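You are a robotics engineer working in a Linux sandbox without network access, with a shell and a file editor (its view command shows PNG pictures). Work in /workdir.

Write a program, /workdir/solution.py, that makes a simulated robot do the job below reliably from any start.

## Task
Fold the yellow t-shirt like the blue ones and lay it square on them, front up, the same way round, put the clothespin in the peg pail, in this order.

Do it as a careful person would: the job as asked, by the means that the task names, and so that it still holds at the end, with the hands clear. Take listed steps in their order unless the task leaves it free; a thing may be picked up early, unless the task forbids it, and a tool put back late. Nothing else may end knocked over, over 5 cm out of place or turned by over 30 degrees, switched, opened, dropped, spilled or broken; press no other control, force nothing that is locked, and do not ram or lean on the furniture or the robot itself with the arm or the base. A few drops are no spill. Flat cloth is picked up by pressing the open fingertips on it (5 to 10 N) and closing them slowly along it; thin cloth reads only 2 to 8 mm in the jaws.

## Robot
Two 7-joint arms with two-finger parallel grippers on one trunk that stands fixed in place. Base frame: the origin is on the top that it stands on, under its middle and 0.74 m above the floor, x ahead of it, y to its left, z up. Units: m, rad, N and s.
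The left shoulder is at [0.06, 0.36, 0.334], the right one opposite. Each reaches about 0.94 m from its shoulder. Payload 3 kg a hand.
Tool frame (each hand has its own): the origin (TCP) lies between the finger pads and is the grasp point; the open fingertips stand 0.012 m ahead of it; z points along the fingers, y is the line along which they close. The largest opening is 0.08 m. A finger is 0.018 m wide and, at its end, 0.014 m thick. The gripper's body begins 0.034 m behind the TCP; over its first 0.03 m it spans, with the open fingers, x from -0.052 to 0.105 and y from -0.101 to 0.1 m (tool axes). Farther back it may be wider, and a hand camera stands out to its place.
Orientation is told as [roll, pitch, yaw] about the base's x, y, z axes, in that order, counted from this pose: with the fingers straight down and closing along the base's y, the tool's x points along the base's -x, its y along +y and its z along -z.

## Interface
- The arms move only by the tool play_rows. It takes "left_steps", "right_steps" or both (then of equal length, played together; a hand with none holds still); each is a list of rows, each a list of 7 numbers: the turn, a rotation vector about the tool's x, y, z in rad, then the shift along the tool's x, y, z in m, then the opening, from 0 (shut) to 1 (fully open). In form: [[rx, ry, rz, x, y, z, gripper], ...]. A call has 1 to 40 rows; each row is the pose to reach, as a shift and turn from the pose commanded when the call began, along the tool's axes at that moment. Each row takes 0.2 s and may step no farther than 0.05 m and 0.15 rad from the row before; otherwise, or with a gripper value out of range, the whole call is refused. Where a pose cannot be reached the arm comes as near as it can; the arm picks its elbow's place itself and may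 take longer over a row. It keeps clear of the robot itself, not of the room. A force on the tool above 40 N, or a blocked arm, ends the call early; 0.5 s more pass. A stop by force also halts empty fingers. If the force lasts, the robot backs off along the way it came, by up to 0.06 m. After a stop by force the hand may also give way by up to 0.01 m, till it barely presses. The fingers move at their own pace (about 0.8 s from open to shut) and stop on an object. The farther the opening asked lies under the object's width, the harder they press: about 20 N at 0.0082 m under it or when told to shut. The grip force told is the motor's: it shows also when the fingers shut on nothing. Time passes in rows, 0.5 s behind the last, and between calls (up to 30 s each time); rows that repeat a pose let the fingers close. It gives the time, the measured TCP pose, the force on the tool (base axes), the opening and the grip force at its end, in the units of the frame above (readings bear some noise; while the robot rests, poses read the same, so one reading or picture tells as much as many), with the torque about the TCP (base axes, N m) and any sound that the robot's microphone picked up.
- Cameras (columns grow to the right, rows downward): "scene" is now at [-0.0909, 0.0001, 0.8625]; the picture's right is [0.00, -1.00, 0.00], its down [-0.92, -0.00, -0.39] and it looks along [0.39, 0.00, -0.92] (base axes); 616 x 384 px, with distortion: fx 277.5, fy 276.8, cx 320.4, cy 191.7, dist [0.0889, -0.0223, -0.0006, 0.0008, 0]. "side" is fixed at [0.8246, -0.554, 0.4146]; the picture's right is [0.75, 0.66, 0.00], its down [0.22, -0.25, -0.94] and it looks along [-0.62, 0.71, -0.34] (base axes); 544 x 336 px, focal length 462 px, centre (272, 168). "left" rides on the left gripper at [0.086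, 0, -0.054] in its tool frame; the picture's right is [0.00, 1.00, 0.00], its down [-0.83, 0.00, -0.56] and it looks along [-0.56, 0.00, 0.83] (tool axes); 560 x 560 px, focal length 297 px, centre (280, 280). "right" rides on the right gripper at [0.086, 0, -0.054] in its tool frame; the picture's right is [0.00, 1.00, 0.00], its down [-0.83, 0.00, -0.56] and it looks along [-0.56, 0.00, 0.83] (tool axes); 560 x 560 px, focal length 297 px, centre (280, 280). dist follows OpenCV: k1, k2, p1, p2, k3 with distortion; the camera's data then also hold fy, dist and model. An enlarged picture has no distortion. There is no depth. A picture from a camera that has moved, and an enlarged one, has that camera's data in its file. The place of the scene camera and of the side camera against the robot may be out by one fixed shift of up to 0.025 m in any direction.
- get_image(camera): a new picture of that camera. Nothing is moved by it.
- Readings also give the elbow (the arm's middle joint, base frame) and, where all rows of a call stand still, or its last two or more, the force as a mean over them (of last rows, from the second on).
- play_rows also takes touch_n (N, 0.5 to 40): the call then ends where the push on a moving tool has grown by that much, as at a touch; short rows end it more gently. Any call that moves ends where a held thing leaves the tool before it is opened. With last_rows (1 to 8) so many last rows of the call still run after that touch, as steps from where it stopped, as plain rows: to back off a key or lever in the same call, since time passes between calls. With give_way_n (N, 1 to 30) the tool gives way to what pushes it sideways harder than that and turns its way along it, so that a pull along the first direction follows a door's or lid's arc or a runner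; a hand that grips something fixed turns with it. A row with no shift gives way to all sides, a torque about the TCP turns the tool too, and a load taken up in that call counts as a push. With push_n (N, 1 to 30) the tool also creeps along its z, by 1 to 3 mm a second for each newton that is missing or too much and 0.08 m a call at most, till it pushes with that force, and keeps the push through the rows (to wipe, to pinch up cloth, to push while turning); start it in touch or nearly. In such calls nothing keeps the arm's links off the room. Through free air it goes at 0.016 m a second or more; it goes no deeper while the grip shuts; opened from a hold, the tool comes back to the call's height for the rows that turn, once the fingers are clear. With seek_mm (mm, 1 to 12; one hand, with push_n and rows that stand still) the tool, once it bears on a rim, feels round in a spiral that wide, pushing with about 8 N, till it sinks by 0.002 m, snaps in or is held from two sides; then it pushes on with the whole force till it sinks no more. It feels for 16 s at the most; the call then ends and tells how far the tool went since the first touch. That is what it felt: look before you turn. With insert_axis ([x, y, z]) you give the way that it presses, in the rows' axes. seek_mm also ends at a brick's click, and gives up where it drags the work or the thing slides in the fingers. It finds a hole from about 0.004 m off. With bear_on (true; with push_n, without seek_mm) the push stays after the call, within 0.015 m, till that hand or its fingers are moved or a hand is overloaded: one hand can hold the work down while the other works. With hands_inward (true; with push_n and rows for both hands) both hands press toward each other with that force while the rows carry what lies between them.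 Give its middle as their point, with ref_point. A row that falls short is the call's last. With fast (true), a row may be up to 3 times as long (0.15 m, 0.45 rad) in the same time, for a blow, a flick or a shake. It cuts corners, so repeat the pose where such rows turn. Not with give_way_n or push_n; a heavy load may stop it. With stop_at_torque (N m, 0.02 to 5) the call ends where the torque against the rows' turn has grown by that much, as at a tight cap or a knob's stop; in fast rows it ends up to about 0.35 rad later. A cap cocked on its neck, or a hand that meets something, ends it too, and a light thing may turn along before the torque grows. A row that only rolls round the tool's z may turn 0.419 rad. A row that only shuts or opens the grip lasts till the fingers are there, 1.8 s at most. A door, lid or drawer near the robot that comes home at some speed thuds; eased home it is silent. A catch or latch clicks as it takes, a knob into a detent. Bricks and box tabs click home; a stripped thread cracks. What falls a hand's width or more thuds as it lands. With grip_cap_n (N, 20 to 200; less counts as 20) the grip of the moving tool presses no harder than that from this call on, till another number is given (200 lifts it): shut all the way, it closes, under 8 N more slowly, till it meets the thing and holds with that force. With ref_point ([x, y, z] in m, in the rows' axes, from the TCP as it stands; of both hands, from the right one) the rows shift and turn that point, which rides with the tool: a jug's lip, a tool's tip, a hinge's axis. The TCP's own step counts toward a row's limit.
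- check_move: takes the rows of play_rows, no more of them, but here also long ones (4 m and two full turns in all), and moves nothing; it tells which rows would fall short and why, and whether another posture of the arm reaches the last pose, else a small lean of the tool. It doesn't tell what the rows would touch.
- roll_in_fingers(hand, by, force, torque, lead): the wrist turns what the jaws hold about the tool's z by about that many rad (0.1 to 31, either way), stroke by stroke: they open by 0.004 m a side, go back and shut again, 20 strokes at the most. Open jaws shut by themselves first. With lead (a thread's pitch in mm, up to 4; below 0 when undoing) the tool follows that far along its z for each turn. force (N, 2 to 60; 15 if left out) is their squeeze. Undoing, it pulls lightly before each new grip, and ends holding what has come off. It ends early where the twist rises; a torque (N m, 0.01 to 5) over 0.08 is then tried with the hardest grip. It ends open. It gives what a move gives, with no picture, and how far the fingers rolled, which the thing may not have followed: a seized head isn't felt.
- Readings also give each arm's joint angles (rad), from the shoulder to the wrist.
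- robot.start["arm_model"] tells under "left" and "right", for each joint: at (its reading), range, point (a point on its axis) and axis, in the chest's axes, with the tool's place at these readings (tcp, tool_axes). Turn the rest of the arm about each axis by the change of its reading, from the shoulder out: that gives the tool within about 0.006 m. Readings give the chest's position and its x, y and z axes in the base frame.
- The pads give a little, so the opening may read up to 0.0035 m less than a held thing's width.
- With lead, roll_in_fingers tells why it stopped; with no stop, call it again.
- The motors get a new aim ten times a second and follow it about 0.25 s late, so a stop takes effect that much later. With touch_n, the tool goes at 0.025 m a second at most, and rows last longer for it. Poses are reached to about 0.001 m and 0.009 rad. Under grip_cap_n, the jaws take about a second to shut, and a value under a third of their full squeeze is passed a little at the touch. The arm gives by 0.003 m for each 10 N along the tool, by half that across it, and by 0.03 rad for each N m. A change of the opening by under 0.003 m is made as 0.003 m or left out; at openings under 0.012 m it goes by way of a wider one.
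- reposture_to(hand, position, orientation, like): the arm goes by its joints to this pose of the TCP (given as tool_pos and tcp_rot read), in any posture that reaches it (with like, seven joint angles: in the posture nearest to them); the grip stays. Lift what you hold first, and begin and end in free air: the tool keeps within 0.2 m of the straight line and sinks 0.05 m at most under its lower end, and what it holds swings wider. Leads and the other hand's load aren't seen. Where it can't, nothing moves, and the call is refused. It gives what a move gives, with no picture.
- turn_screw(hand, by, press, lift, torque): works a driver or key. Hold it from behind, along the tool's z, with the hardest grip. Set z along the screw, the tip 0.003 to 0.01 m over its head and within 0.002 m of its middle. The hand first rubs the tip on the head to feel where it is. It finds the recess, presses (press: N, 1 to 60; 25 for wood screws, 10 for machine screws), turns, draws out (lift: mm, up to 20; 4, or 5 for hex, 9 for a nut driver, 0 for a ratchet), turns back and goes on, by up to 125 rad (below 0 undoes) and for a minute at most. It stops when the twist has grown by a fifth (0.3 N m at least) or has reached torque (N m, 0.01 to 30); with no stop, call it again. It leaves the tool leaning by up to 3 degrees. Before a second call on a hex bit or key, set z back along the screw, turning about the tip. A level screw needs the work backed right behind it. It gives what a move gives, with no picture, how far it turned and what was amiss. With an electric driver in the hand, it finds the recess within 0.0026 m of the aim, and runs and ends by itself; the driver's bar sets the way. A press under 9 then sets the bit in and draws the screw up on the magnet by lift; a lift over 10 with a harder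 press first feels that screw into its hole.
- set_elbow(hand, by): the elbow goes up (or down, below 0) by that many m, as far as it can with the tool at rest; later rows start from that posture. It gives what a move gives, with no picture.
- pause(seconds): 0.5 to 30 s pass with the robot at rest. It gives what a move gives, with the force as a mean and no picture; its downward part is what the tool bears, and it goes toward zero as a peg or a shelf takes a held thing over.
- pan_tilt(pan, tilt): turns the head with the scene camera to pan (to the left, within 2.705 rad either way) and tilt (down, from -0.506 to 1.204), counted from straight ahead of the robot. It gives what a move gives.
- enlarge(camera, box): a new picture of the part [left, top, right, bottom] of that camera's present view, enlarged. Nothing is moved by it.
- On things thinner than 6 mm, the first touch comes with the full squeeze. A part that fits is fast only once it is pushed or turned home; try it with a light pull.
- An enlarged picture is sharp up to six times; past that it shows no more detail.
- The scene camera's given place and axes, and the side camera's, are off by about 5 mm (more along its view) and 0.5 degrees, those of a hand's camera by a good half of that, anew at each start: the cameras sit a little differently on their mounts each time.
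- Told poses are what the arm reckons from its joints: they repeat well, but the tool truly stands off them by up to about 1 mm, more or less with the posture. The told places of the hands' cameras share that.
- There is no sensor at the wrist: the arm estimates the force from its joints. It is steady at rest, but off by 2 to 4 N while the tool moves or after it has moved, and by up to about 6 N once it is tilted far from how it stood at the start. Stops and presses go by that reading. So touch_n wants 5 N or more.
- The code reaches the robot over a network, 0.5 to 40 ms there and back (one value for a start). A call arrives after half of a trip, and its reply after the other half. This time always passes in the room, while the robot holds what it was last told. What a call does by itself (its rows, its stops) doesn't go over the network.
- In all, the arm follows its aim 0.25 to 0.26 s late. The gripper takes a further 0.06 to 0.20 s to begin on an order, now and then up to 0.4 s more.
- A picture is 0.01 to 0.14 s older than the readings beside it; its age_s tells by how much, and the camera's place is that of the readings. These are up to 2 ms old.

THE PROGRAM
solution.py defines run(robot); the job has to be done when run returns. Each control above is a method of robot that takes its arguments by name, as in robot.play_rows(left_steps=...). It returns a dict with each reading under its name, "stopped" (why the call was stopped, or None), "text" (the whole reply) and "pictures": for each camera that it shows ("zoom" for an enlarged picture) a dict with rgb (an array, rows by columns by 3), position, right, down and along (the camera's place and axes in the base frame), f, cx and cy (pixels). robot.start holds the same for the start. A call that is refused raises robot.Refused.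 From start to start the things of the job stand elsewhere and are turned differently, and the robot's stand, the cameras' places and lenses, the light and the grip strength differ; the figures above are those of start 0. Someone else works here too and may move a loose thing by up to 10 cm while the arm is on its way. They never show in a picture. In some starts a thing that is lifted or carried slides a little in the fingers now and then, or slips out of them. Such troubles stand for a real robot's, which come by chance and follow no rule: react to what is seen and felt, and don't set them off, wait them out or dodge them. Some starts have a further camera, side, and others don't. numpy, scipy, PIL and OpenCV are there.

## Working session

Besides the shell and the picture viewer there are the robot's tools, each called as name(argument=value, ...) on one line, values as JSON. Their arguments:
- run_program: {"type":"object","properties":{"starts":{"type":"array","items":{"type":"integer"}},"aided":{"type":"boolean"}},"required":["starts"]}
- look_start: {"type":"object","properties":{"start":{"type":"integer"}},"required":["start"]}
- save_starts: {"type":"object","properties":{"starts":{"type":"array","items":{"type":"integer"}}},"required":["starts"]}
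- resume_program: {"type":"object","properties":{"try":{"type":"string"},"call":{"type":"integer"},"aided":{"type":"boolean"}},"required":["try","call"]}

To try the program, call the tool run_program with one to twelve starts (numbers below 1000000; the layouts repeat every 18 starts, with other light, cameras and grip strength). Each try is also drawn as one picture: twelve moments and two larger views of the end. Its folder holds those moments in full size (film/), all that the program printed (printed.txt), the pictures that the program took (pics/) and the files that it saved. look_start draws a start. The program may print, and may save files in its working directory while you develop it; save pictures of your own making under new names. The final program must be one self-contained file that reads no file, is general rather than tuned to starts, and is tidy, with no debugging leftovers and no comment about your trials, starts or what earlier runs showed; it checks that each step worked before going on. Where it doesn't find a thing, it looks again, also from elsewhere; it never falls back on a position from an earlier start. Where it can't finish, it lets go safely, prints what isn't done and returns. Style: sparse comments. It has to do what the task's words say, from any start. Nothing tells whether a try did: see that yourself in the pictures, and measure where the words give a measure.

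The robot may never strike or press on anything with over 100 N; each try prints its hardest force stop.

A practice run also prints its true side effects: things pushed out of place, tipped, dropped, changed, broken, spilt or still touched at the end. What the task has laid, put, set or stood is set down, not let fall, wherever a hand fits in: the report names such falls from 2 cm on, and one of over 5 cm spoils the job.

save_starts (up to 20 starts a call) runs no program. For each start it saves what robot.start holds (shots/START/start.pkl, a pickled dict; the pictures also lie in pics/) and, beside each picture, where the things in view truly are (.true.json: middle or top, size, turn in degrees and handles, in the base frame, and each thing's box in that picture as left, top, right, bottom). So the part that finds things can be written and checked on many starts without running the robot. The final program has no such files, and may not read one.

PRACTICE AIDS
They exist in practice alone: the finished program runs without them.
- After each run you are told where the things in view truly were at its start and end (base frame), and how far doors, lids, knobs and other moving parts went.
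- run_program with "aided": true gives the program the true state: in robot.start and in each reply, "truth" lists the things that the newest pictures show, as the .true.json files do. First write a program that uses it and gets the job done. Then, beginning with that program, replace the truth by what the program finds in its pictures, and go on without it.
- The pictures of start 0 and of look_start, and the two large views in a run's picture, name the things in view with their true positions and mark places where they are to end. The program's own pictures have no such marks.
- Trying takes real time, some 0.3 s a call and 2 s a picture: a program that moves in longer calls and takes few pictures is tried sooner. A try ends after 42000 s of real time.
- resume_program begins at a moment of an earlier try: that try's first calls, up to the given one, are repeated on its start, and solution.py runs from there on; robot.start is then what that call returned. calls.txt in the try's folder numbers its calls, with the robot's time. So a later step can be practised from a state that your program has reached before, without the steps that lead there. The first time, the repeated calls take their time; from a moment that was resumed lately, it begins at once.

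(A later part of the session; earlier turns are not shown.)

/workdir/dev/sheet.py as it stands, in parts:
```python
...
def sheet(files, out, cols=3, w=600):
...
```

```bash
cd /workdir/runs; sed -n '/snap 18 failed/,/snap 19 failed/p' 026_start36/log.txt | cut -c1-215 | awk '{k=$1 $2; if(k==p && $2=="check"){n++; if(n%12==0)print} else {n=0; print}; p=k}' | grep -v "pin?"; echo; echo ===== 24/18; sed -n '/## laid/,/pin grasped/p' 024_start18/log.txt | cut -c1-215 | grep -v "pin?"
```

```text
-- snap 18 failed
t=176.7 wall=4564 rows=2 stop=None
    l [0.189, 0.822, 0.379, 0.0, -0.002, -1.843]  err 0.000/0.00 F [-0.0, 0.0, 2.0] op 0.0356 q [-0.37, -0.36, -0.84, 2.2, -0.29, 1.21, -2.91] e [-0.02, 0.4, 0.65]
    r [0.185, -0.666, 0.22, 0.002, -0.002, 0.852]  err 0.000/0.00 F [-0.0, -1.0, 1.0] op 0.0359 q [-0.46, -0.68, -0.81, 2.86, -0.62, 0.89, -1.58] e [-0.1, -0.35, 0.62]
t=177.4 wall=4567 rows=1 stop=None
    l [0.189, 0.822, 0.379, 0.0, -0.002, -1.843]  err 0.000/0.00 F [-0.0, 0.0, 2.0] op 0.0356 q [-0.37, -0.36, -0.84, 2.2, -0.29, 1.21, -2.91] e [-0.02, 0.4, 0.65]
t=178.2 wall=4569 rows=1 stop=None
    r [0.185, -0.666, 0.22, 0.002, -0.002, 0.852]  err 0.000/0.00 F [-0.0, -1.0, 1.0] op 0.0359 q [-0.46, -0.68, -0.81, 2.86, -0.62, 0.89, -1.58] e [-0.1, -0.35, 0.62]
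t=182.8 wall=4581 rows=0 stop=None
    l [0.56, 0.36, 0.33, 0.003, 0.003, -0.002]  F [-2.0, 1.0, 3.0] op 0.0356 q [-0.03, -0.14, 0.03, 2.23, 0.0, 1.05, -0.0] e [0.1, 0.36, 0.66]
    r [0.185, -0.666, 0.22, 0.002, -0.002, 0.852]  F [-0.0, -1.0, 1.0] op 0.0359 q [-0.46, -0.68, -0.81, 2.86, -0.62, 0.89, -1.58] e [-0.1, -0.35, 0.62]
t=185.8 wall=4589 rows=0 stop=None
    l [0.56, 0.36, 0.33, 0.003, 0.003, -0.002]  F [-2.0, 0.0, 3.0] op 0.0356 q [-0.03, -0.14, 0.03, 2.23, 0.0, 1.05, -0.0] e [0.1, 0.36, 0.66]
    r [0.538, -0.212, 0.33, 0.0, 0.002, 0.302]  F [-0.0, 1.0, 0.0] op 0.0359 q [0.27, -0.13, 0.03, 2.23, 0.0, 1.05, -0.0] e [0.1, -0.35, 0.66]
t=192.8 wall=4604 rows=32 stop=None
    l [0.541, 0.36, 0.38, 0.004, 0.003, -3.143]  err 0.001/0.00 F [-2.0, 0.0, 3.0] op 0.0356 q [0.25, -0.24, -0.23, 2.21, -0.06, 1.17, -3.1] e [0.07, 0.38, 0.66]
    r [0.518, -0.218, 0.38, -0.004, 0.004, 3.438]  err 0.001/0.00 F [0.0, 0.0, -0.0] op 0.0359 q [0.52, -0.25, -0.2, 2.21, -0.05, 1.17, -3.1] e [0.07, -0.37, 0.66]
## pail at=[0.204, 0.23] score=0.611
t=197.3 wall=4621 rows=16 stop=None
    l [0.186, 0.821, 0.38, 0.005, -0.002, -1.834]  err 0.003/0.01 F [-0.0, 1.0, 1.0] op 0.0356 q [-0.4, -0.37, -0.82, 2.2, -0.28, 1.21, -2.92] e [-0.02, 0.39, 0.65]
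## check text=right hand would fall short: row 22, 25, 26, 27, 28, 29, 30 (row 22: the arm would meet the other arm; short by 0.003 m and 0.017 rad; no clear posture reaches the last p
## check text=right hand would fall short: row 25, 26, 27, 28, 29, 30, 31, 32, 33 (row 25: the arm would meet the other arm; short by 0.016 m and 0.087 rad; no clear posture reaches th
## check text=right hand would fall short: row 13, 14, 15, 16, 17, 18, 19, 20 (row 13: the arm would meet the other arm; short by 0.04 m and 0.0 rad; no clear posture reaches the last 
## check text=right hand would fall short: row 13, 14, 15, 16, 17, 18, 19, 20 (row 13: the arm would meet the other arm; short by 0.033 m and 0.0 rad; no clear posture reaches the last
## check text=right hand would fall short: row 29, 30, 31, 32, 33, 34, 35 (row 29: the arm would meet the other arm; short by 0.031 m and 0.0 rad; no clear posture reaches the last pos
## check text=right hand would fall short: row 16, 17, 18, 19, 20, 21, 22 (row 16: joint 1, 7 at its end (1 is at the shoulder); short by 0.046 m and 0.0 rad; no clear posture reaches 
t=203.9 wall=4724 rows=16 stop=None
    l [0.539, 0.36, 0.377, -0.004, -0.007, -3.147]  err 0.003/0.01 F [-1.0, -0.0, 0.0] op 0.0356 q [0.28, -0.24, -0.26, 2.21, -0.07, 1.18, -3.09] e [0.07, 0.38, 0.66]
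    r [0.518, -0.218, 0.38, 0.002, 0.001, 3.442]  err 0.001/0.00 F [0.0, -1.0, 0.0] op 0.0359 q [0.52, -0.24, -0.2, 2.21, -0.05, 1.17, -3.1] e [0.07, -0.37, 0.66]
t=205.6 wall=4728 rows=6 stop=None
    r [0.54, -0.361, 0.38, 0.003, -0.002, 3.145]  err 0.001/0.00 F [0.0, 0.0, 1.0] op 0.0359 q [0.37, -0.25, -0.34, 2.2, -0.09, 1.18, -3.07] e [0.07, -0.39, 0.66]
t=208.2 wall=4735 rows=6 stop=None
    l [0.54, 0.359, 0.38, -0.003, 0.002, -3.138]  err 0.001/0.00 F [-1.0, -1.0, 0.0] op 0.0356 q [0.28, -0.25, -0.26, 2.21, -0.07, 1.17, -3.08] e [0.07, 0.38, 0.66]
    r [0.519, -0.218, 0.38, 0.0, 0.002, 3.443]  err 0.000/0.00 F [0.0, 0.0, -1.0] op 0.0359 q [0.51, -0.24, -0.2, 2.21, -0.05, 1.17, -3.1] e [0.07, -0.37, 0.66]
put away: neither hand reaches the clothespin
-- snap 19 failed

===== 24/18
## laid length=0.204 width=0.181 off=[0.0, -0.0] turn=1.363 pile=[0.209, 0.184] corner=0.005 square=True
t=140.4 wall=3752 rows=21 stop=None
    l [0.539, 0.36, 0.38, 0.0, 0.007, -3.143]  err 0.001/0.01 F [-1.0, 1.0, 2.0] op 0.0356 q [0.29, -0.25, -0.27, 2.22, -0.07, 1.16, -3.08] e [0.07, 0.38, 0.66]
    r [0.519, -0.218, 0.38, 0.0, 0.0, 3.441]  err 0.000/0.00 F [0.0, 0.0, 0.0] op 0.0356 q [0.72, -0.26, -0.39, 2.21, -0.1, 1.18, -3.06] e [0.08, -0.39, 0.66]
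## pail at=[0.2, 0.222] score=1.185
t=144.8 wall=3771 rows=16 stop=None
    l [0.187, 0.822, 0.384, 0.0, 0.003, -1.839]  err 0.004/0.00 F [0.0, -0.0, 0.0] op 0.0356 q [-0.36, -0.38, -0.84, 2.2, -0.3, 1.22, -2.9] e [-0.02, 0.39, 0.65]
## check text=right hand would fall short: row 23, 24, 25, 26, 27, 28, 29, 30, 31 (row 23: the arm would meet the other arm; short by 0.004 m and 0.017 rad; no clear posture reaches th
## check text=right hand would fall short: row 25, 26, 27, 28, 29, 30 (row 25: the arm would meet the other arm; short by 0.025 m and 0.0 rad; no clear posture reaches the last pose fr
## check text=right hand would fall short: row 23, 24, 25, 26, 27, 28, 29, 30, 31 (row 23: the arm would meet the other arm; short by 0.009 m and 0.052 rad; no clear posture reaches th
## check text=right hand would fall short: row 24, 25, 26, 27, 28, 29 (row 24: the arm would meet the other arm; short by 0.025 m and 0.0 rad; another posture of the arm reaches the la
## check text=right hand would fall short: row 24, 25, 26, 27, 28, 29, 30, 31, 32 (row 24: the arm would meet the other arm; short by 0.011 m and 0.052 rad; no clear posture reaches th
## check text=right hand would fall short: row 23, 24, 25, 26, 27, 28 (row 23: the arm would meet the other arm; short by 0.025 m and 0.0 rad; another posture of the arm reaches the la
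## check text=right hand would fall short: row 22, 23, 24, 25, 26, 27 (row 22: the arm would meet the other arm; short by 0.025 m and 0.0 rad; another posture of the arm reaches the la
## check text=right hand would fall short: row 23, 24, 25, 26, 27, 28, 29, 30, 31 (row 23: the arm would meet the other arm; short by 0.009 m and 0.035 rad; no clear posture reaches th
## check text=right hand would fall short: row 21, 22, 23, 24, 25, 26 (row 21: the arm would meet the other arm; short by 0.025 m and 0.0 rad; no clear posture reaches the last pose fr
## check text=right hand would fall short: row 25, 26, 27, 28, 29, 30, 31, 32, 33 (row 25: the arm would meet the other arm; short by 0.012 m and 0.07 rad; no clear posture reaches the
## check text=right hand would fall short: row 22, 23, 24, 25, 26, 27, 28, 29, 30 (row 22: the arm would meet the other arm; short by 0.004 m and 0.017 rad; no clear posture reaches th
## check text=right hand would fall short: row 23, 24, 25, 26, 27, 28, 29, 30, 31 (row 23: the arm would meet the other arm; short by 0.011 m and 0.052 rad; no clear posture reaches th
## check text=right hand would fall short: row 21, 22, 23, 24, 25, 26 (row 21: the arm would meet the other arm; short by 0.025 m and 0.0 rad; no clear posture reaches the last pose fr
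## check text=right hand would fall short: row 22, 23, 24, 25, 26, 27, 28, 29 (row 22: the arm would meet the other arm; short by 0.034 m and 0.0 rad; no clear posture reaches the last
## check text=right hand would fall short: row 20, 21, 22, 23, 24, 25 (row 20: the arm would meet the other arm; short by 0.025 m and 0.0 rad; no clear posture reaches the last pose fr
## check text=right hand would fall short: row 13, 14, 15, 16, 17, 18, 19, 20 (row 13: the arm would meet the other arm; short by 0.034 m and 0.0 rad; no clear posture reaches the last
## check text=right hand would fall short: row 13, 14, 15, 16, 17, 18, 19, 20 (row 13: the arm would meet the other arm; short by 0.033 m and 0.0 rad; no clear posture reaches the last
## check text=right hand would fall short: row 13, 14, 15, 16, 17, 18, 19, 20 (row 13: the arm would meet the other arm; short by 0.03 m and 0.0 rad; no clear posture reaches the last 
## check text=right hand would fall short: row 26, 27, 28, 29, 30, 31, 32, 33, 34 (row 26: the arm would meet the other arm; short by 0.009 m and 0.052 rad; no clear posture reaches th
## check text=right hand would fall short: row 22, 23, 24, 25, 26, 27, 28 (row 22: the arm would meet the other arm; short by 0.005 m and 0.0 rad; no clear posture reaches the last pos
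## check text=right hand would fall short: row 24, 25, 26, 27, 28, 29, 30, 31, 32 (row 24: the arm would meet the other arm; short by 0.012 m and 0.07 rad; no clear posture reaches the
## check text=right hand would fall short: row 13, 14, 15, 16, 17, 18, 19, 20 (row 13: the arm would meet the other arm; short by 0.03 m and 0.0 rad; no clear posture reaches the last 
## check text=every row is in reach
## grasp hand=right grip=[0.4, -0.35, 0.024] count=27 of=84
t=152.4 wall=3816 rows=28 stop=None
    r [0.012, 0.207, 0.075, -0.002, -0.354, 1.188]  err 0.003/0.00 F [-0.0, 1.0, -0.0] op 0.0457 q [1.1, 0.54, 0.49, 2.2, -1.3, 0.36, 1.52] e [0.13, -0.14, 0.57]
## pin at=[0.007, 0.216] angle=48.366 shift=0.007
## check text=right hand would fall short: row 3 (row 3: the arm would meet the robot's body; short by 0.015 m and 0.0 rad; no clear posture reaches the last pose from here; it does wi
t=154.4 wall=3825 rows=6 stop=None
    r [0.187, 0.154, 0.219, 0.005, -0.351, 1.185]  err 0.001/0.00 F [-0.0, 0.0, 0.0] op 0.0457 q [0.4, 0.02, 0.91, 2.51, -0.21, 0.28, 0.31] e [0.09, -0.28, 0.65]
## check text=right hand would fall short: row 6, 7, 8, 9, 10, 11, 12, 13, 14 (row 6: the arm would meet the other arm; short by 0.002 m and 0.052 rad; no clear posture reaches the las
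## check text=right hand would fall short: row 10, 11, 12, 13, 14 (row 10: the arm would meet the other arm; short by 0.041 m and 0.0 rad; another posture of the arm reaches the last p
## check text=right hand would fall short: row 6, 7, 8, 9, 10, 11, 12, 13 (row 6: the arm would meet the other arm; short by 0.031 m and 0.0 rad; no clear posture reaches the last pose
## check text=right hand would fall short: row 6, 7, 8, 9, 10, 11, 12, 13, 14, 15 (row 6: the arm would meet the other arm; short by 0.001 m and 0.052 rad; no clear posture reaches the
## check text=right hand would fall short: row 8, 9, 10, 11, 12, 13 (row 8: the arm would meet the other arm; short by 0.039 m and 0.0 rad; no clear posture reaches the last pose from 
## check text=right hand would fall short: row 8, 9, 10, 11, 12, 13, 14, 15 (row 8: the arm would meet the other arm; short by 0.038 m and 0.035 rad; no clear posture reaches the last 
## check text=right hand would fall short: row 7, 8, 9, 10, 11, 12, 13, 14, 15, 16 (row 7: the arm would meet the other arm; short by 0.003 m and 0.122 rad; no clear posture reaches th
## check text=right hand would fall short: row 7, 8, 9, 10, 11, 12 (row 7: the arm would meet the other arm; short by 0.039 m and 0.0 rad; no clear posture reaches the last pose from h
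## check text=right hand would fall short: row 7, 8, 9, 10, 11, 12 (row 7: the arm would meet the other arm; short by 0.039 m and 0.0 rad; no clear posture reaches the last pose from h
## check text=right hand would fall short: row 7, 8, 9, 10, 11, 12, 13, 14, 15, 16, 17 (row 7: the arm would meet the other arm; short by 0.002 m and 0.122 rad; no clear posture reache
## check text=right hand would fall short: row 6, 7, 8, 9, 10, 11, 12, 13, 14 (row 6: the arm would meet the other arm; short by 0.002 m and 0.122 rad; no clear posture reaches the las
## check text=right hand would fall short: row 8, 9, 10, 11, 12, 13 (row 8: the arm would meet the other arm; short by 0.039 m and 0.0 rad; no clear posture reaches the last pose from 
## check text=right hand would fall short: row 5, 6, 7, 8, 9, 10, 11, 12, 13 (row 5: the arm would meet the other arm; short by 0.001 m and 0.052 rad; no clear posture reaches the last
## check text=right hand would fall short: row 9, 10, 11, 12, 13, 14 (row 9: the arm would meet the other arm; short by 0.039 m and 0.0 rad; no clear posture reaches the last pose from
## check text=right hand would fall short: row 6, 7, 8, 9, 10, 11, 12, 13, 14, 15 (row 6: the arm would meet the other arm; short by 0.001 m and 0.105 rad; no clear posture reaches the
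## check text=right hand would fall short: row 9, 10 (row 9: the arm would meet the robot's body; short by 0.014 m and 0.0 rad; no clear posture reaches the last pose from here; it doe
## check text=right hand would fall short: row 7, 8, 9, 10, 11, 12, 13, 14, 15, 16, 17, 18 (row 7: the arm would meet the other arm; short by 0.002 m and 0.122 rad; no clear posture re
## check text=right hand would fall short: row 6, 7, 8, 9, 10, 11, 12, 13 (row 6: the arm would meet the other arm; short by 0.039 m and 0.0 rad; no clear posture reaches the last pose
## check text=right hand would fall short: row 9 (row 9: the arm would meet the robot's body; short by 0.016 m and 0.0 rad; no clear posture reaches the last pose from here; it does wi
## check text=right hand would fall short: row 9, 10, 11, 12, 13, 14 (row 9: the arm would meet the other arm; short by 0.039 m and 0.0 rad; no clear posture reaches the last pose from
## check text=right hand would fall short: row 28, 29, 30, 31, 32, 33, 34, 35 (row 28: the arm would meet the other arm; short by 0.036 m and 0.0 rad; no clear posture reaches the last
## check text=right hand would fall short: row 6, 7, 8, 9, 10, 11, 12, 13, 14, 15, 16 (row 6: the arm would meet the other arm; short by 0.001 m and 0.087 rad; no clear posture reaches
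## check text=right hand would fall short: row 22, 23, 24, 25, 26, 27, 28, 29, 30, 31, 32 (row 22: the arm would meet the other arm; short by 0.0 m and 0.052 rad; no clear posture reac
## check text=right hand would fall short: row 22, 23, 24, 25, 26, 27, 28, 29, 30, 31 (row 22: the arm would meet the other arm; short by 0.001 m and 0.087 rad; no clear posture reache
## check text=right hand would fall short: row 6, 7, 8, 9, 10, 11, 12 (row 6: the arm would meet the other arm; short by 0.013 m and 0.0 rad; no clear posture reaches the last pose fro
## check text=right hand would fall short: row 9 (row 9: the arm would meet the robot's body; short by 0.017 m and 0.0 rad; no clear posture reaches the last pose from here; it does wi
## check text=right hand would fall short: row 10, 11, 12, 13, 14, 15 (row 10: the arm would meet the other arm; short by 0.039 m and 0.0 rad; no clear posture reaches the last pose fr
## check text=right hand would fall short: row 27, 28, 29, 30, 31, 32, 33, 34 (row 27: the arm would meet the other arm; short by 0.036 m and 0.0 rad; no clear posture reaches the last
## check text=every row is in reach
## grasp hand=right grip=[0.6, -0.35, 0.0] count=33 of=75
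t=157.3 wall=3863 rows=9 stop=None
    r [0.004, 0.196, 0.072, -0.002, -0.347, 1.442]  err 0.001/0.00 F [0.0, -1.0, 1.0] op 0.0508 q [1.24, 0.51, 0.31, 2.25, -1.24, 0.18, 1.25] e [0.11, -0.14, 0.57]
## pin at=[0.006, 0.215] angle=48.814 shift=0.001
## check text=every row is in reach
t=158.5 wall=3869 rows=3 stop=None
    r [0.006, 0.209, 0.032, 0.0, -0.347, 1.452]  err 0.001/0.00 F [-1.0, -0.0, 1.0] op 0.0508 q [1.3, 0.63, 0.24, 2.14, -1.36, 0.15, 1.35] e [0.11, -0.11, 0.54]
t=159.8 wall=3872 rows=4 stop=None
    r [0.006, 0.215, 0.016, 0.002, -0.356, 1.45]  err 0.000/0.01 F [3.0, -0.0, 2.0] op 0.0508 q [1.33, 0.68, 0.2, 2.09, -1.42, 0.13, 1.41] e [0.11, -0.1, 0.53]
t=160.9 wall=3875 rows=2 stop=None
    r [0.006, 0.214, 0.016, 0.0, -0.347, 1.452]  err 0.001/0.00 F [-1.0, 0.0, 3.0] op 0.0112 q [1.32, 0.68, 0.22, 2.1, -1.39, 0.14, 1.38] e [0.11, -0.1, 0.53]
-- snap 16 pin grasped
```

```bash
cd /workdir/runs; for s in 39 53; do echo "=== $s"; sed -n '/## laid/,/failed/p' 026_start$s/log.txt | cut -c1-215 | grep -v "pin?" | awk '{k=$1 $2; if(k==p && $2=="check"){n++} else {n=0; print}; p=k}' | tail -32; done
```

```text
=== 39
## laid length=0.209 width=0.187 off=[-0.005, 0.002] turn=2.526 pile=[0.211, 0.186] corner=0.010 square=True
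t=145.3 wall=4148 rows=21 stop=None
    l [0.539, 0.36, 0.38, -0.005, 0.009, -3.149]  err 0.001/0.01 F [-0.0, -1.0, 0.0] op 0.0361 q [0.24, -0.25, -0.22, 2.22, -0.07, 1.16, -3.09] e [0.06, 0.38, 0.66]
    r [0.519, -0.218, 0.382, -0.002, 0.0, 3.445]  err 0.002/0.00 F [0.0, -0.0, 0.0] op 0.0363 q [0.42, -0.24, -0.11, 2.2, -0.03, 1.18, -3.12] e [0.07, -0.37, 0.66]
## pail at=[0.248, 0.348] score=0.681
t=149.8 wall=4162 rows=16 stop=None
    l [0.187, 0.821, 0.381, -0.004, -0.003, -1.838]  err 0.002/0.00 F [1.0, -1.0, 0.0] op 0.0361 q [-0.4, -0.36, -0.82, 2.2, -0.28, 1.22, -2.91] e [-0.02, 0.39, 0.65]
## check text=right hand would fall short: row 27, 28, 29, 30, 31 (row 27: the arm would meet the other arm; short by 0.039 m and 0.0 rad; no clear posture reaches the last pose from h
## grasp hand=right grip=[0.5, -0.35, 0.024] count=36 of=89
t=156.4 wall=4221 rows=27 stop=None
    r [0.006, 0.196, 0.071, -0.006, -0.345, 1.293]  err 0.002/0.01 F [0.0, -0.0, 1.0] op 0.0484 q [1.13, 0.52, 0.44, 2.23, -1.31, 0.3, 1.44] e [0.12, -0.14, 0.57]
## pin at=[0.001, 0.191] angle=45.000 shift=0.011
## check text=every row is in reach
t=157.7 wall=4226 rows=3 stop=None
    r [0.016, 0.203, 0.031, 0.0, -0.354, 1.283]  err 0.000/0.00 F [-1.0, 0.0, 1.0] op 0.0484 q [1.18, 0.64, 0.36, 2.15, -1.47, 0.27, 1.57] e [0.13, -0.12, 0.54]
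t=159.0 wall=4230 rows=4 stop=None
    r [0.018, 0.208, 0.015, 0.007, -0.351, 1.281]  err 0.001/0.01 F [-0.0, -1.0, 1.0] op 0.0484 q [1.19, 0.69, 0.35, 2.11, -1.51, 0.26, 1.6] e [0.13, -0.11, 0.53]
t=160.1 wall=4234 rows=2 stop=None
    r [0.019, 0.208, 0.017, 0.0, -0.347, 1.283]  err 0.001/0.00 F [-0.0, -0.0, 2.0] op 0.0113 q [1.19, 0.68, 0.35, 2.11, -1.49, 0.27, 1.58] e [0.13, -0.11, 0.53]
-- snap 18 pin grasped
t=161.8 wall=4243 rows=11 stop=stopped in row 6 (right hand): the held thing left the tool; the commanded pose is now the measured one
    r [0.069, 0.173, 0.12, 0.004, -0.349, 1.292]  err 0.156/0.01 F [-1.0, -1.0, 0.0] op 0.0 q [0.93, 0.34, 0.52, 2.39, -1.11, 0.22, 1.16] e [0.13, -0.2, 0.61]
    TEXT time: 161.8 | left_tool_pos: [0.1871, 0.8211, 0.3809] | left_tcp_rot: [-0.003, -0.003, -1.84] | left_contact_force: [0.5, -1.5, 0.3] | left_wrist_torque: [0.29, -0.06, 0.03] | left_opening: 0.0361 | left_gr
put away: a move was stopped: stopped in row 6 (right hand): the held thing left the tool; the commanded pose is now the measured one
-- snap 19 failed
=== 53
## laid length=0.207 width=0.182 off=[-0.005, 0.005] turn=4.890 pile=[0.21, 0.185] corner=0.016 square=True
t=150.7 wall=4274 rows=16 stop=None
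    l [0.54, 0.36, 0.379, 0.003, 0.0, -3.148]  err 0.001/0.01 F [-1.0, 0.0, -0.0] op 0.0362 q [0.36, -0.25, -0.34, 2.21, -0.09, 1.17, -3.08] e [0.07, 0.39, 0.66]
    r [0.518, -0.218, 0.38, -0.005, 0.005, 3.443]  err 0.001/0.00 F [1.0, 1.0, -2.0] op 0.0356 q [0.6, -0.25, -0.28, 2.21, -0.07, 1.17, -3.09] e [0.07, -0.38, 0.66]
## pail at=[0.242, 0.384] score=0.836
t=155.0 wall=4287 rows=16 stop=None
    l [0.186, 0.821, 0.381, 0.004, 0.003, -1.84]  err 0.003/0.00 F [-1.0, -1.0, -0.0] op 0.0362 q [-0.31, -0.41, -0.89, 2.2, -0.33, 1.22, -2.88] e [-0.03, 0.4, 0.64]
## check text=right hand would fall short: row 17, 18, 19 (row 17: the arm would meet the robot's body; short by 0.023 m and 0.0 rad; no clear posture reaches the last pose from here; 
## grasp hand=right grip=[-0.3, -0.35, 0.0] count=6 of=182
t=159.4 wall=4307 rows=18 stop=None
    r [0.024, 0.182, 0.072, 0.007, -0.342, 2.236]  err 0.003/0.01 F [-0.0, -1.0, -2.0] op 0.0427 q [1.27, 0.46, 0.39, 2.37, 0.52, 0.08, -1.15] e [0.09, -0.15, 0.58]
## pin at=[0.009, 0.199] angle=147.095 shift=0.004
## check text=right hand would fall short: row 3 (row 3: the arm would meet the robot's body; short by 0.011 m and 0.0 rad; no clear posture reaches the last pose from here; it does wi
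t=161.1 wall=4314 rows=5 stop=None
    r [0.182, 0.137, 0.219, 0.0, -0.356, 2.243]  err 0.001/0.01 F [-2.0, 1.0, -1.0] op 0.0427 q [0.89, -0.0, 0.4, 2.45, 0.57, 0.56, -1.42] e [0.08, -0.28, 0.65]
## check text=right hand would fall short: row 8, 9, 10 (row 8: the arm would meet the robot's body; short by 0.03 m and 0.0 rad; no clear posture reaches the last pose from here; it d
## grasp hand=right grip=[-0.4, -0.35, 0.0] count=12 of=178
t=164.4 wall=4333 rows=6 stop=None
    r [0.022, 0.182, 0.072, -0.005, -0.353, 2.173]  err 0.001/0.01 F [0.0, 0.0, -2.0] op 0.0455 q [1.35, 0.45, 0.34, 2.37, 0.65, 0.05, -1.18] e [0.08, -0.15, 0.58]
## pin at=[0.009, 0.199] angle=147.529 shift=0.000
## check text=every row is in reach
t=165.7 wall=4339 rows=3 stop=None
    r [0.012, 0.194, 0.032, 0.007, -0.346, 2.17]  err 0.001/0.01 F [0.0, 1.0, -2.0] op 0.0455 q [1.36, 0.59, 0.34, 2.29, 0.63, -0.0, -1.18] e [0.08, -0.12, 0.55]
t=166.9 wall=4342 rows=4 stop=stopped in row 4 (right hand): the arm was blocked; the commanded pose is now the measured one
    r [0.011, 0.196, 0.025, 0.002, -0.349, 2.17]  err 0.009/0.00 F [-1.0, 1.0, -0.0] op 0.0455 q [1.36, 0.61, 0.34, 2.27, 0.63, -0.02, -1.18] e [0.08, -0.11, 0.55]
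    TEXT time: 166.9 | left_tool_pos: [0.1865, 0.8208, 0.3811] | left_tcp_rot: [0.002, 0.004, -1.843] | left_contact_force: [-0.5, -0.3, -0.1] | left_wrist_torque: [-0.08, -0.03, -0.02] | left_opening: 0.0362 | left
put away: a move was stopped: stopped in row 4 (right hand): the arm was blocked; the commanded pose is now the measured one
-- snap 18 failed
```

```bash
cd /workdir/runs; for s in 38 45; do echo "=== $s"; sed -n '/## laid/,$p' 026_start$s/log.txt | cut -c1-190 | grep -v "pin?" | awk '{k=$1 $2; if(k==p && $2=="check"){n++} else {n=0; print}; p=k}' | awk '/^##|^put|^--|stop=stopped/ || (/^    [lr]/ && /err 0.0[1-9]|err 0.[1-9]|op 0.0[01 ]/)' ; done
```

```text
=== 38
## laid length=0.208 width=0.186 off=[-0.005, -0.001] turn=0.352 pile=[0.209, 0.184] corner=0.007 square=True
## pail at=[0.48, 0.534] score=1.476
## check text=left hand would fall short: row 30, 31, 32, 33, 34, 35, 36, 37, 38, 39, 40 (row 30: joint 2, 7 at its end (1 is at the shoulder); short by 0.003 m and 1.518 rad; another 
## grasp hand=left grip=[-0.4, 0.75, 0.0] count=24 of=180
## pin at=[0.257, 0.452] angle=21.801 shift=0.011
## check text=every row is in reach
    l [0.257, 0.452, 0.016, 0.007, 0.759, -0.012]  err 0.001/0.01 F [1.0, -2.0, 1.0] op 0.0 q [-0.4, 0.34, 0.08, 2.74, -0.35, 0.83, 0.01] e [0.23, 0.42, 0.6]
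-- snap 24 pin grasped
    l [0.383, 0.295, 0.221, 0.002, 0.747, -0.018]  err 0.002/0.00 F [1.0, -1.0, 0.0] op 0.0 q [-0.19, -0.02, 0.34, 2.39, 0.09, 1.51, 0.09] e [0.14, 0.35, 0.65]
put away: the fingers missed the clothespin
-- snap 25 failed
## pail at=[0.48, 0.534] score=1.457
## check text=left hand would fall short: row 30, 31, 32, 33, 34, 35, 36, 37, 38, 39, 40 (row 30: joint 2, 7 at its end (1 is at the shoulder); short by 0.002 m and 1.414 rad; another 
## grasp hand=left grip=[-0.4, 0.75, 0.024] count=21 of=117
## pin at=[0.244, 0.395] angle=21.250 shift=0.005
## check text=every row is in reach
    l [0.266, 0.403, 0.016, -0.005, 0.747, -0.026]  err 0.000/0.00 F [0.0, -2.0, 2.0] op 0.0113 q [-0.26, 0.33, 0.1, 2.75, -0.21, 0.81, 0.02] e [0.24, 0.4, 0.61]
-- snap 26 pin grasped
    l [0.372, 0.254, 0.22, -0.006, 0.747, -0.035]  err 0.001/0.01 F [0.0, -0.0, 1.0] op 0.0113 q [-0.08, -0.02, 0.32, 2.4, 0.15, 1.5, 0.13] e [0.13, 0.34, 0.65]
## check text=every row is in reach
## release fall=0.029 pose=[0.482, 0.507, 0.044, 0.0, 0.6, -1.571, 0.0]
    l [0.482, 0.508, 0.124, -0.002, 0.604, -1.571]  err 0.002/0.00 F [0.0, -1.0, 2.0] op 0.0113 q [-0.28, 0.13, 0.06, 2.55, -1.15, 0.66, -0.79] e [0.18, 0.39, 0.64]
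## pail at=[0.482, 0.534] score=3.101
-- snap 27 over pail
## check text=every row is in reach
    l [0.484, 0.506, 0.066, 0.0, 0.599, -1.569]  err 0.002/0.00 F [1.0, -0.0, 9.0] op 0.0113 q [-0.34, 0.31, 0.11, 2.48, -1.31, 0.64, -0.61] e [0.23, 0.41, 0.61]
t=272.6 wall=5180 rows=3 stop=stopped in row 3 (left hand): the force on the tool passed its limit at 49 N (the readings are from after the stop); the commanded pose is now the measured one
    l [0.485, 0.504, 0.065, 0.002, 0.58, -1.574]  err 0.022/0.02 F [2.0, 1.0, 6.0] op 0.0113 q [-0.35, 0.31, 0.1, 2.48, -1.3, 0.62, -0.63] e [0.23, 0.41, 0.61]
    l [0.484, 0.505, 0.199, 0.0, 0.58, -1.574]  err 0.002/0.00 F [2.0, -1.0, 1.0] op 0.0113 q [-0.35, -0.08, 0.15, 2.58, -0.9, 0.74, -1.05] e [0.12, 0.37, 0.65]
    l [0.56, 0.36, 0.33, -0.002, -0.004, -0.002]  F [1.0, 2.0, -0.0] op 0.0111 q [-0.06, -0.14, 0.06, 2.24, 0.01, 1.04, -0.01] e [0.1, 0.36, 0.66]
    l [0.56, 0.36, 0.33, 0.0, -0.004, -0.003]  F [1.0, 2.0, -0.0] op 0.0111 q [-0.06, -0.14, 0.06, 2.24, 0.01, 1.04, -0.01] e [0.1, 0.36, 0.66]
    l [0.499, 0.026, 0.222, -0.003, 0.728, -0.771]  err 0.257/0.03 F [0.0, -0.0, 1.0] op 0.0111 q [0.03, 0.81, 0.9, 1.45, -0.48, 1.9, 0.24] e [0.32, 0.29, 0.51]
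put away: a hand didn't get where it should
-- snap 28 failed
    l [0.5, 0.025, 0.022, -0.002, 0.726, -0.771]  err 0.001/0.00 F [1.0, -1.0, 2.0] op 0.0111 q [0.12, 1.12, 0.74, 1.44, -0.64, 1.63, 0.27] e [0.36, 0.27, 0.42]
## pail at=[0.484, 0.526] score=1.434
## check text=every row is in reach
## grasp hand=left grip=[3.142, 0.0, 0.0] count=0 of=570
## pin at=[0.482, 0.045] angle=135.000 shift=0.009
## check text=every row is in reach
    l [0.482, 0.045, 0.013, 0.0, 0.002, -0.791]  err 0.001/0.01 F [0.0, -1.0, 1.0] op 0.0113 q [0.68, 0.56, -0.03, 2.26, 0.04, 0.33, -0.18] e [0.25, 0.21, 0.56]
-- snap 29 pin grasped
    l [0.633, -0.053, 0.221, 0.0, 0.0, -0.78]  err 0.002/0.01 F [0.0, 1.0, -0.0] op 0.0113 q [0.65, 0.59, -0.03, 1.51, 0.02, 1.04, -0.17] e [0.26, 0.21, 0.55]
## check text=every row is in reach
## release fall=0.048 pose=[0.484, 0.526, 0.056, 0.0, 0.0, 0.524, 0.0]
    l [0.484, 0.525, 0.115, 0.002, 0.002, 0.522]  err 0.001/0.00 F [0.0, -1.0, 2.0] op 0.0113 q [0.24, 0.18, -0.57, 2.54, 0.22, 0.45, -0.01] e [0.19, 0.37, 0.63]
## pail at=[0.48, 0.526] score=2.892
-- snap 30 over pail
## check text=every row is in reach
    l [0.48, 0.526, 0.076, 0.0, 0.0, 0.522]  err 0.000/0.00 F [0.0, 1.0, 1.0] op 0.0113 q [0.16, 0.3, -0.47, 2.54, 0.38, 0.36, -0.13] e [0.23, 0.37, 0.62]
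    l [0.48, 0.526, 0.056, 0.0, 0.0, 0.522]  err 0.000/0.00 F [1.0, -0.0, 1.0] op 0.0113 q [0.11, 0.36, -0.41, 2.52, 0.46, 0.32, -0.18] e [0.24, 0.37, 0.6]
=== 45
## laid length=0.220 width=0.183 off=[0.0, 0.007] turn=4.413 pile=[0.21, 0.186] corner=0.017 square=True
## pail at=[0.192, 0.242] score=0.643
## check text=every row is in reach
## grasp hand=right grip=[0.0, 0.0, 0.0] count=0 of=316
## pin at=[0.148, 0.054] angle=73.301 shift=0.012
## check text=every row is in reach
    r [0.148, 0.054, 0.014, 0.0, 0.0, 1.279]  err 0.001/0.00 F [-1.0, -1.0, 1.0] op 0.0 q [0.94, 0.45, 0.29, 2.55, -0.68, 0.2, 0.59] e [0.16, -0.18, 0.58]
-- snap 18 pin grasped
    r [0.326, 0.03, 0.22, 0.0, -0.002, 1.279]  err 0.001/0.00 F [-2.0, -2.0, 0.0] op 0.0 q [0.39, -0.07, 0.58, 2.46, 0.06, 0.74, -0.35] e [0.08, -0.3, 0.65]
put away: the fingers missed the clothespin
-- snap 19 failed
## pail at=[0.192, 0.242] score=0.641
## check text=every row is in reach
## grasp hand=right grip=[0.0, 0.75, 0.024] count=0 of=132
## pin at=[0.123, 0.006] angle=74.745 shift=0.013
## check text=every row is in reach
    r [0.129, 0.03, 0.017, 0.005, 0.749, 1.307]  err 0.000/0.00 F [0.0, -1.0, 1.0] op 0.0114 q [0.78, 0.71, 0.56, 2.13, -0.32, 1.2, 0.32] e [0.21, -0.15, 0.53]
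-- snap 20 pin grasped
    r [0.309, 0.017, 0.22, -0.007, 0.749, 1.3]  err 0.001/0.01 F [-0.0, -0.0, -1.0] op 0.0114 q [0.56, 0.35, 0.55, 1.95, -0.29, 1.65, -0.06] e [0.18, -0.23, 0.61]
## check text=every row is in reach
## release fall=0.037 pose=[0.189, 0.248, 0.061, 0.0, 0.0, 2.094, 0.0]
    r [0.189, 0.248, 0.152, 0.004, 0.002, 2.096]  err 0.001/0.00 F [1.0, -2.0, -1.0] op 0.0114 q [0.76, 0.55, 0.65, 1.92, -0.45, 0.82, -0.45] e [0.19, -0.17, 0.57]
## pail at=[0.192, 0.236] score=2.521
-- snap 21 over pail
## check text=every row is in reach
    r [0.187, 0.242, 0.082, -0.005, 0.0, 2.096]  err 0.001/0.00 F [0.0, -3.0, 2.0] op 0.0114 q [0.82, 0.66, 0.56, 1.94, -0.55, 0.69, -0.38] e [0.2, -0.15, 0.54]
    r [0.19, 0.242, 0.06, 0.002, -0.004, 2.096]  err 0.001/0.00 F [-2.0, -0.0, 1.0] op 0.0114 q [0.83, 0.71, 0.54, 1.92, -0.57, 0.66, -0.38] e [0.2, -0.14, 0.53]
```

```bash
cd /workdir/runs; sed -n '/show 5 strip/,/half over/p' 026_start38/log.txt | cut -c1-190 | grep -v "^t=.*None" | grep -B6 -A1 "pinched\|TEXT" | head -70; ls 026_start38/*.png
```

```text
    r [0.612, 0.089, 0.072, 0.105, -0.281, 2.262]  err 0.001/0.00 F [-1.0, -1.0, -0.0] op 0.0315 q [0.31, 0.96, 0.43, 1.35, -0.09, 1.01, -1.63] e [0.34, -0.24, 0.45]
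## moved? stray=0.000
    l [0.524, 0.197, 0.021, -0.098, -0.279, -0.873]  err 0.001/0.00 F [1.0, 0.0, 1.0] op 0.0321 q [-0.26, 0.57, 0.49, 2.47, -0.02, 0.01, -0.72] e [0.29, 0.38, 0.56]
    r [0.612, 0.088, 0.022, 0.092, -0.278, 2.273]  err 0.001/0.01 F [-0.0, 1.0, 0.0] op 0.0315 q [0.33, 1.05, 0.41, 1.33, -0.12, 0.94, -1.65] e [0.34, -0.23, 0.42]
    l [0.526, 0.195, 0.018, -0.096, -0.279, -0.873]  F [-1.0, 2.0, 6.0] op 0.0048 q [-0.24, 0.58, 0.48, 2.46, -0.02, 0.0, -0.72] e [0.3, 0.38, 0.56]
    r [0.611, 0.089, 0.018, 0.089, -0.278, 2.271]  F [1.0, 0.0, 6.0] op 0.0 q [0.33, 1.06, 0.41, 1.33, -0.12, 0.93, -1.64] e [0.34, -0.23, 0.42]
-- snap 6 pinched
fold half: a hand didn't get hold of the shirt
--
    r [0.612, 0.09, 0.071, 0.101, -0.283, 2.268]  err 0.001/0.00 F [-0.0, 0.0, -0.0] op 0.0311 q [0.53, 0.92, 0.13, 1.35, 0.2, 1.02, -1.78] e [0.31, -0.2, 0.46]
## moved? stray=0.000
    l [0.523, 0.198, 0.022, -0.1, -0.285, -0.873]  err 0.000/0.00 F [1.0, 0.0, 1.0] op 0.0309 q [0.0, 0.52, 0.37, 2.42, 0.82, 0.08, -1.39] e [0.28, 0.33, 0.57]
    r [0.612, 0.09, 0.023, 0.105, -0.274, 2.267]  err 0.001/0.01 F [1.0, -1.0, -0.0] op 0.0311 q [0.54, 1.01, 0.13, 1.3, 0.19, 0.97, -1.79] e [0.32, -0.19, 0.43]
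    l [0.523, 0.195, 0.018, -0.098, -0.286, -0.874]  F [0.0, 1.0, 9.0] op 0.0021 q [0.0, 0.53, 0.38, 2.41, 0.82, 0.06, -1.39] e [0.29, 0.33, 0.57]
    r [0.611, 0.093, 0.018, 0.091, -0.272, 2.27]  F [1.0, 3.0, 10.0] op 0.0 q [0.54, 1.02, 0.13, 1.31, 0.19, 0.94, -1.79] e [0.32, -0.19, 0.43]
-- snap 9 pinched
fold half: a hand didn't get hold of the shirt
--
    r [0.609, 0.086, 0.072, 0.098, -0.281, 2.269]  err 0.001/0.00 F [-0.0, -1.0, -1.0] op 0.0311 q [0.53, 0.89, 0.13, 1.38, 0.2, 1.0, -1.79] e [0.31, -0.2, 0.47]
## moved? stray=0.000
    l [0.522, 0.196, 0.022, -0.101, -0.283, -0.876]  err 0.000/0.00 F [1.0, 1.0, 2.0] op 0.0311 q [0.01, 0.52, 0.37, 2.42, 0.81, 0.08, -1.38] e [0.28, 0.33, 0.57]
    r [0.608, 0.085, 0.022, 0.096, -0.281, 2.271]  err 0.001/0.01 F [-0.0, -1.0, 0.0] op 0.0311 q [0.53, 0.99, 0.13, 1.35, 0.2, 0.94, -1.8] e [0.32, -0.2, 0.44]
    l [0.524, 0.194, 0.017, -0.103, -0.283, -0.881]  F [-1.0, -0.0, 9.0] op 0.0036 q [0.01, 0.53, 0.37, 2.4, 0.81, 0.07, -1.38] e [0.29, 0.33, 0.57]
    r [0.608, 0.087, 0.017, 0.092, -0.279, 2.267]  F [1.0, -0.0, 9.0] op 0.0036 q [0.53, 1.0, 0.13, 1.35, 0.2, 0.93, -1.8] e [0.32, -0.19, 0.44]
-- snap 12 pinched
    l [0.258, -0.02, 0.026, 0.0, -0.278, -0.873]  err 0.004/0.00 F [1.0, 2.0, 5.0] op 0.0029 q [1.18, 0.44, 0.02, 2.7, 0.36, -0.28, -0.04] e [0.14, 0.17, 0.58]
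026_start38/film.png
026_start38/show_01_shirt.png
026_start38/show_03_turned.png
026_start38/show_05_strip.png
026_start38/show_08_strip.png
026_start38/show_11_strip.png
026_start38/show_14_bundle.png
026_start38/show_22_laid.png
026_start38/snap_02_pinched.png
026_start38/snap_04_pinched.png
026_start38/snap_06_pinched.png
026_start38/snap_07_failed.png
026_start38/snap_09_pinched.png
026_start38/snap_10_failed.png
026_start38/snap_12_pinched.png
026_start38/snap_13_half_over.png
026_start38/snap_15_folded.png
026_start38/snap_16_pinched.png
026_start38/snap_17_peel.png
026_start38/snap_18_above_pile.png
026_start38/snap_19_on_pile.png
026_start38/snap_20_before.png
026_start38/snap_21_after.png
026_start38/snap_23_done.png
026_start38/snap_24_pin_grasped.png
026_start38/snap_25_failed.png
026_start38/snap_26_pin_grasped.png
026_start38/snap_27_over_pail.png
026_start38/snap_28_failed.png
026_start38/snap_29_pin_grasped.png
026_start38/snap_30_over_pail.png
```

```bash
cd /workdir/runs/026_start38; python3 - <<'E'
import cv2,numpy as np
T=[cv2.imread(f) for f in ('snap_06_pinched.png','snap_09_pinched.png','snap_27_over_pail.png')]
s=cv2.imread('show_05_strip.png'); s=cv2.resize(s,(T[0].shape[1],s.shape[0]*T[0].shape[1]//s.shape[1]))
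cv2.imwrite('/workdir/pics/sheet.png',np.vstack([s]+T))
E
grep "## half" log.txt
```

```text
## half upper=-0.002 lower=0.000 start=[0.179, 0.18] goal=[-0.162, -0.162] area=0.075
## half upper=-0.002 lower=0.000 start=[0.184, 0.181] goal=[-0.162, -0.162] area=0.075
## half upper=-0.002 lower=-0.000 start=[0.174, 0.181] goal=[-0.161, -0.159] area=0.076
## half upper=-0.002 lower=-0.000 start=[0.183, 0.182] goal=[-0.162, -0.159] area=0.076
## half upper=-0.005 lower=-0.000 start=[0.174, 0.173] goal=[-0.158, -0.157] area=0.075
## half upper=-0.005 lower=-0.000 start=[0.181, 0.176] goal=[-0.158, -0.157] area=0.075
```

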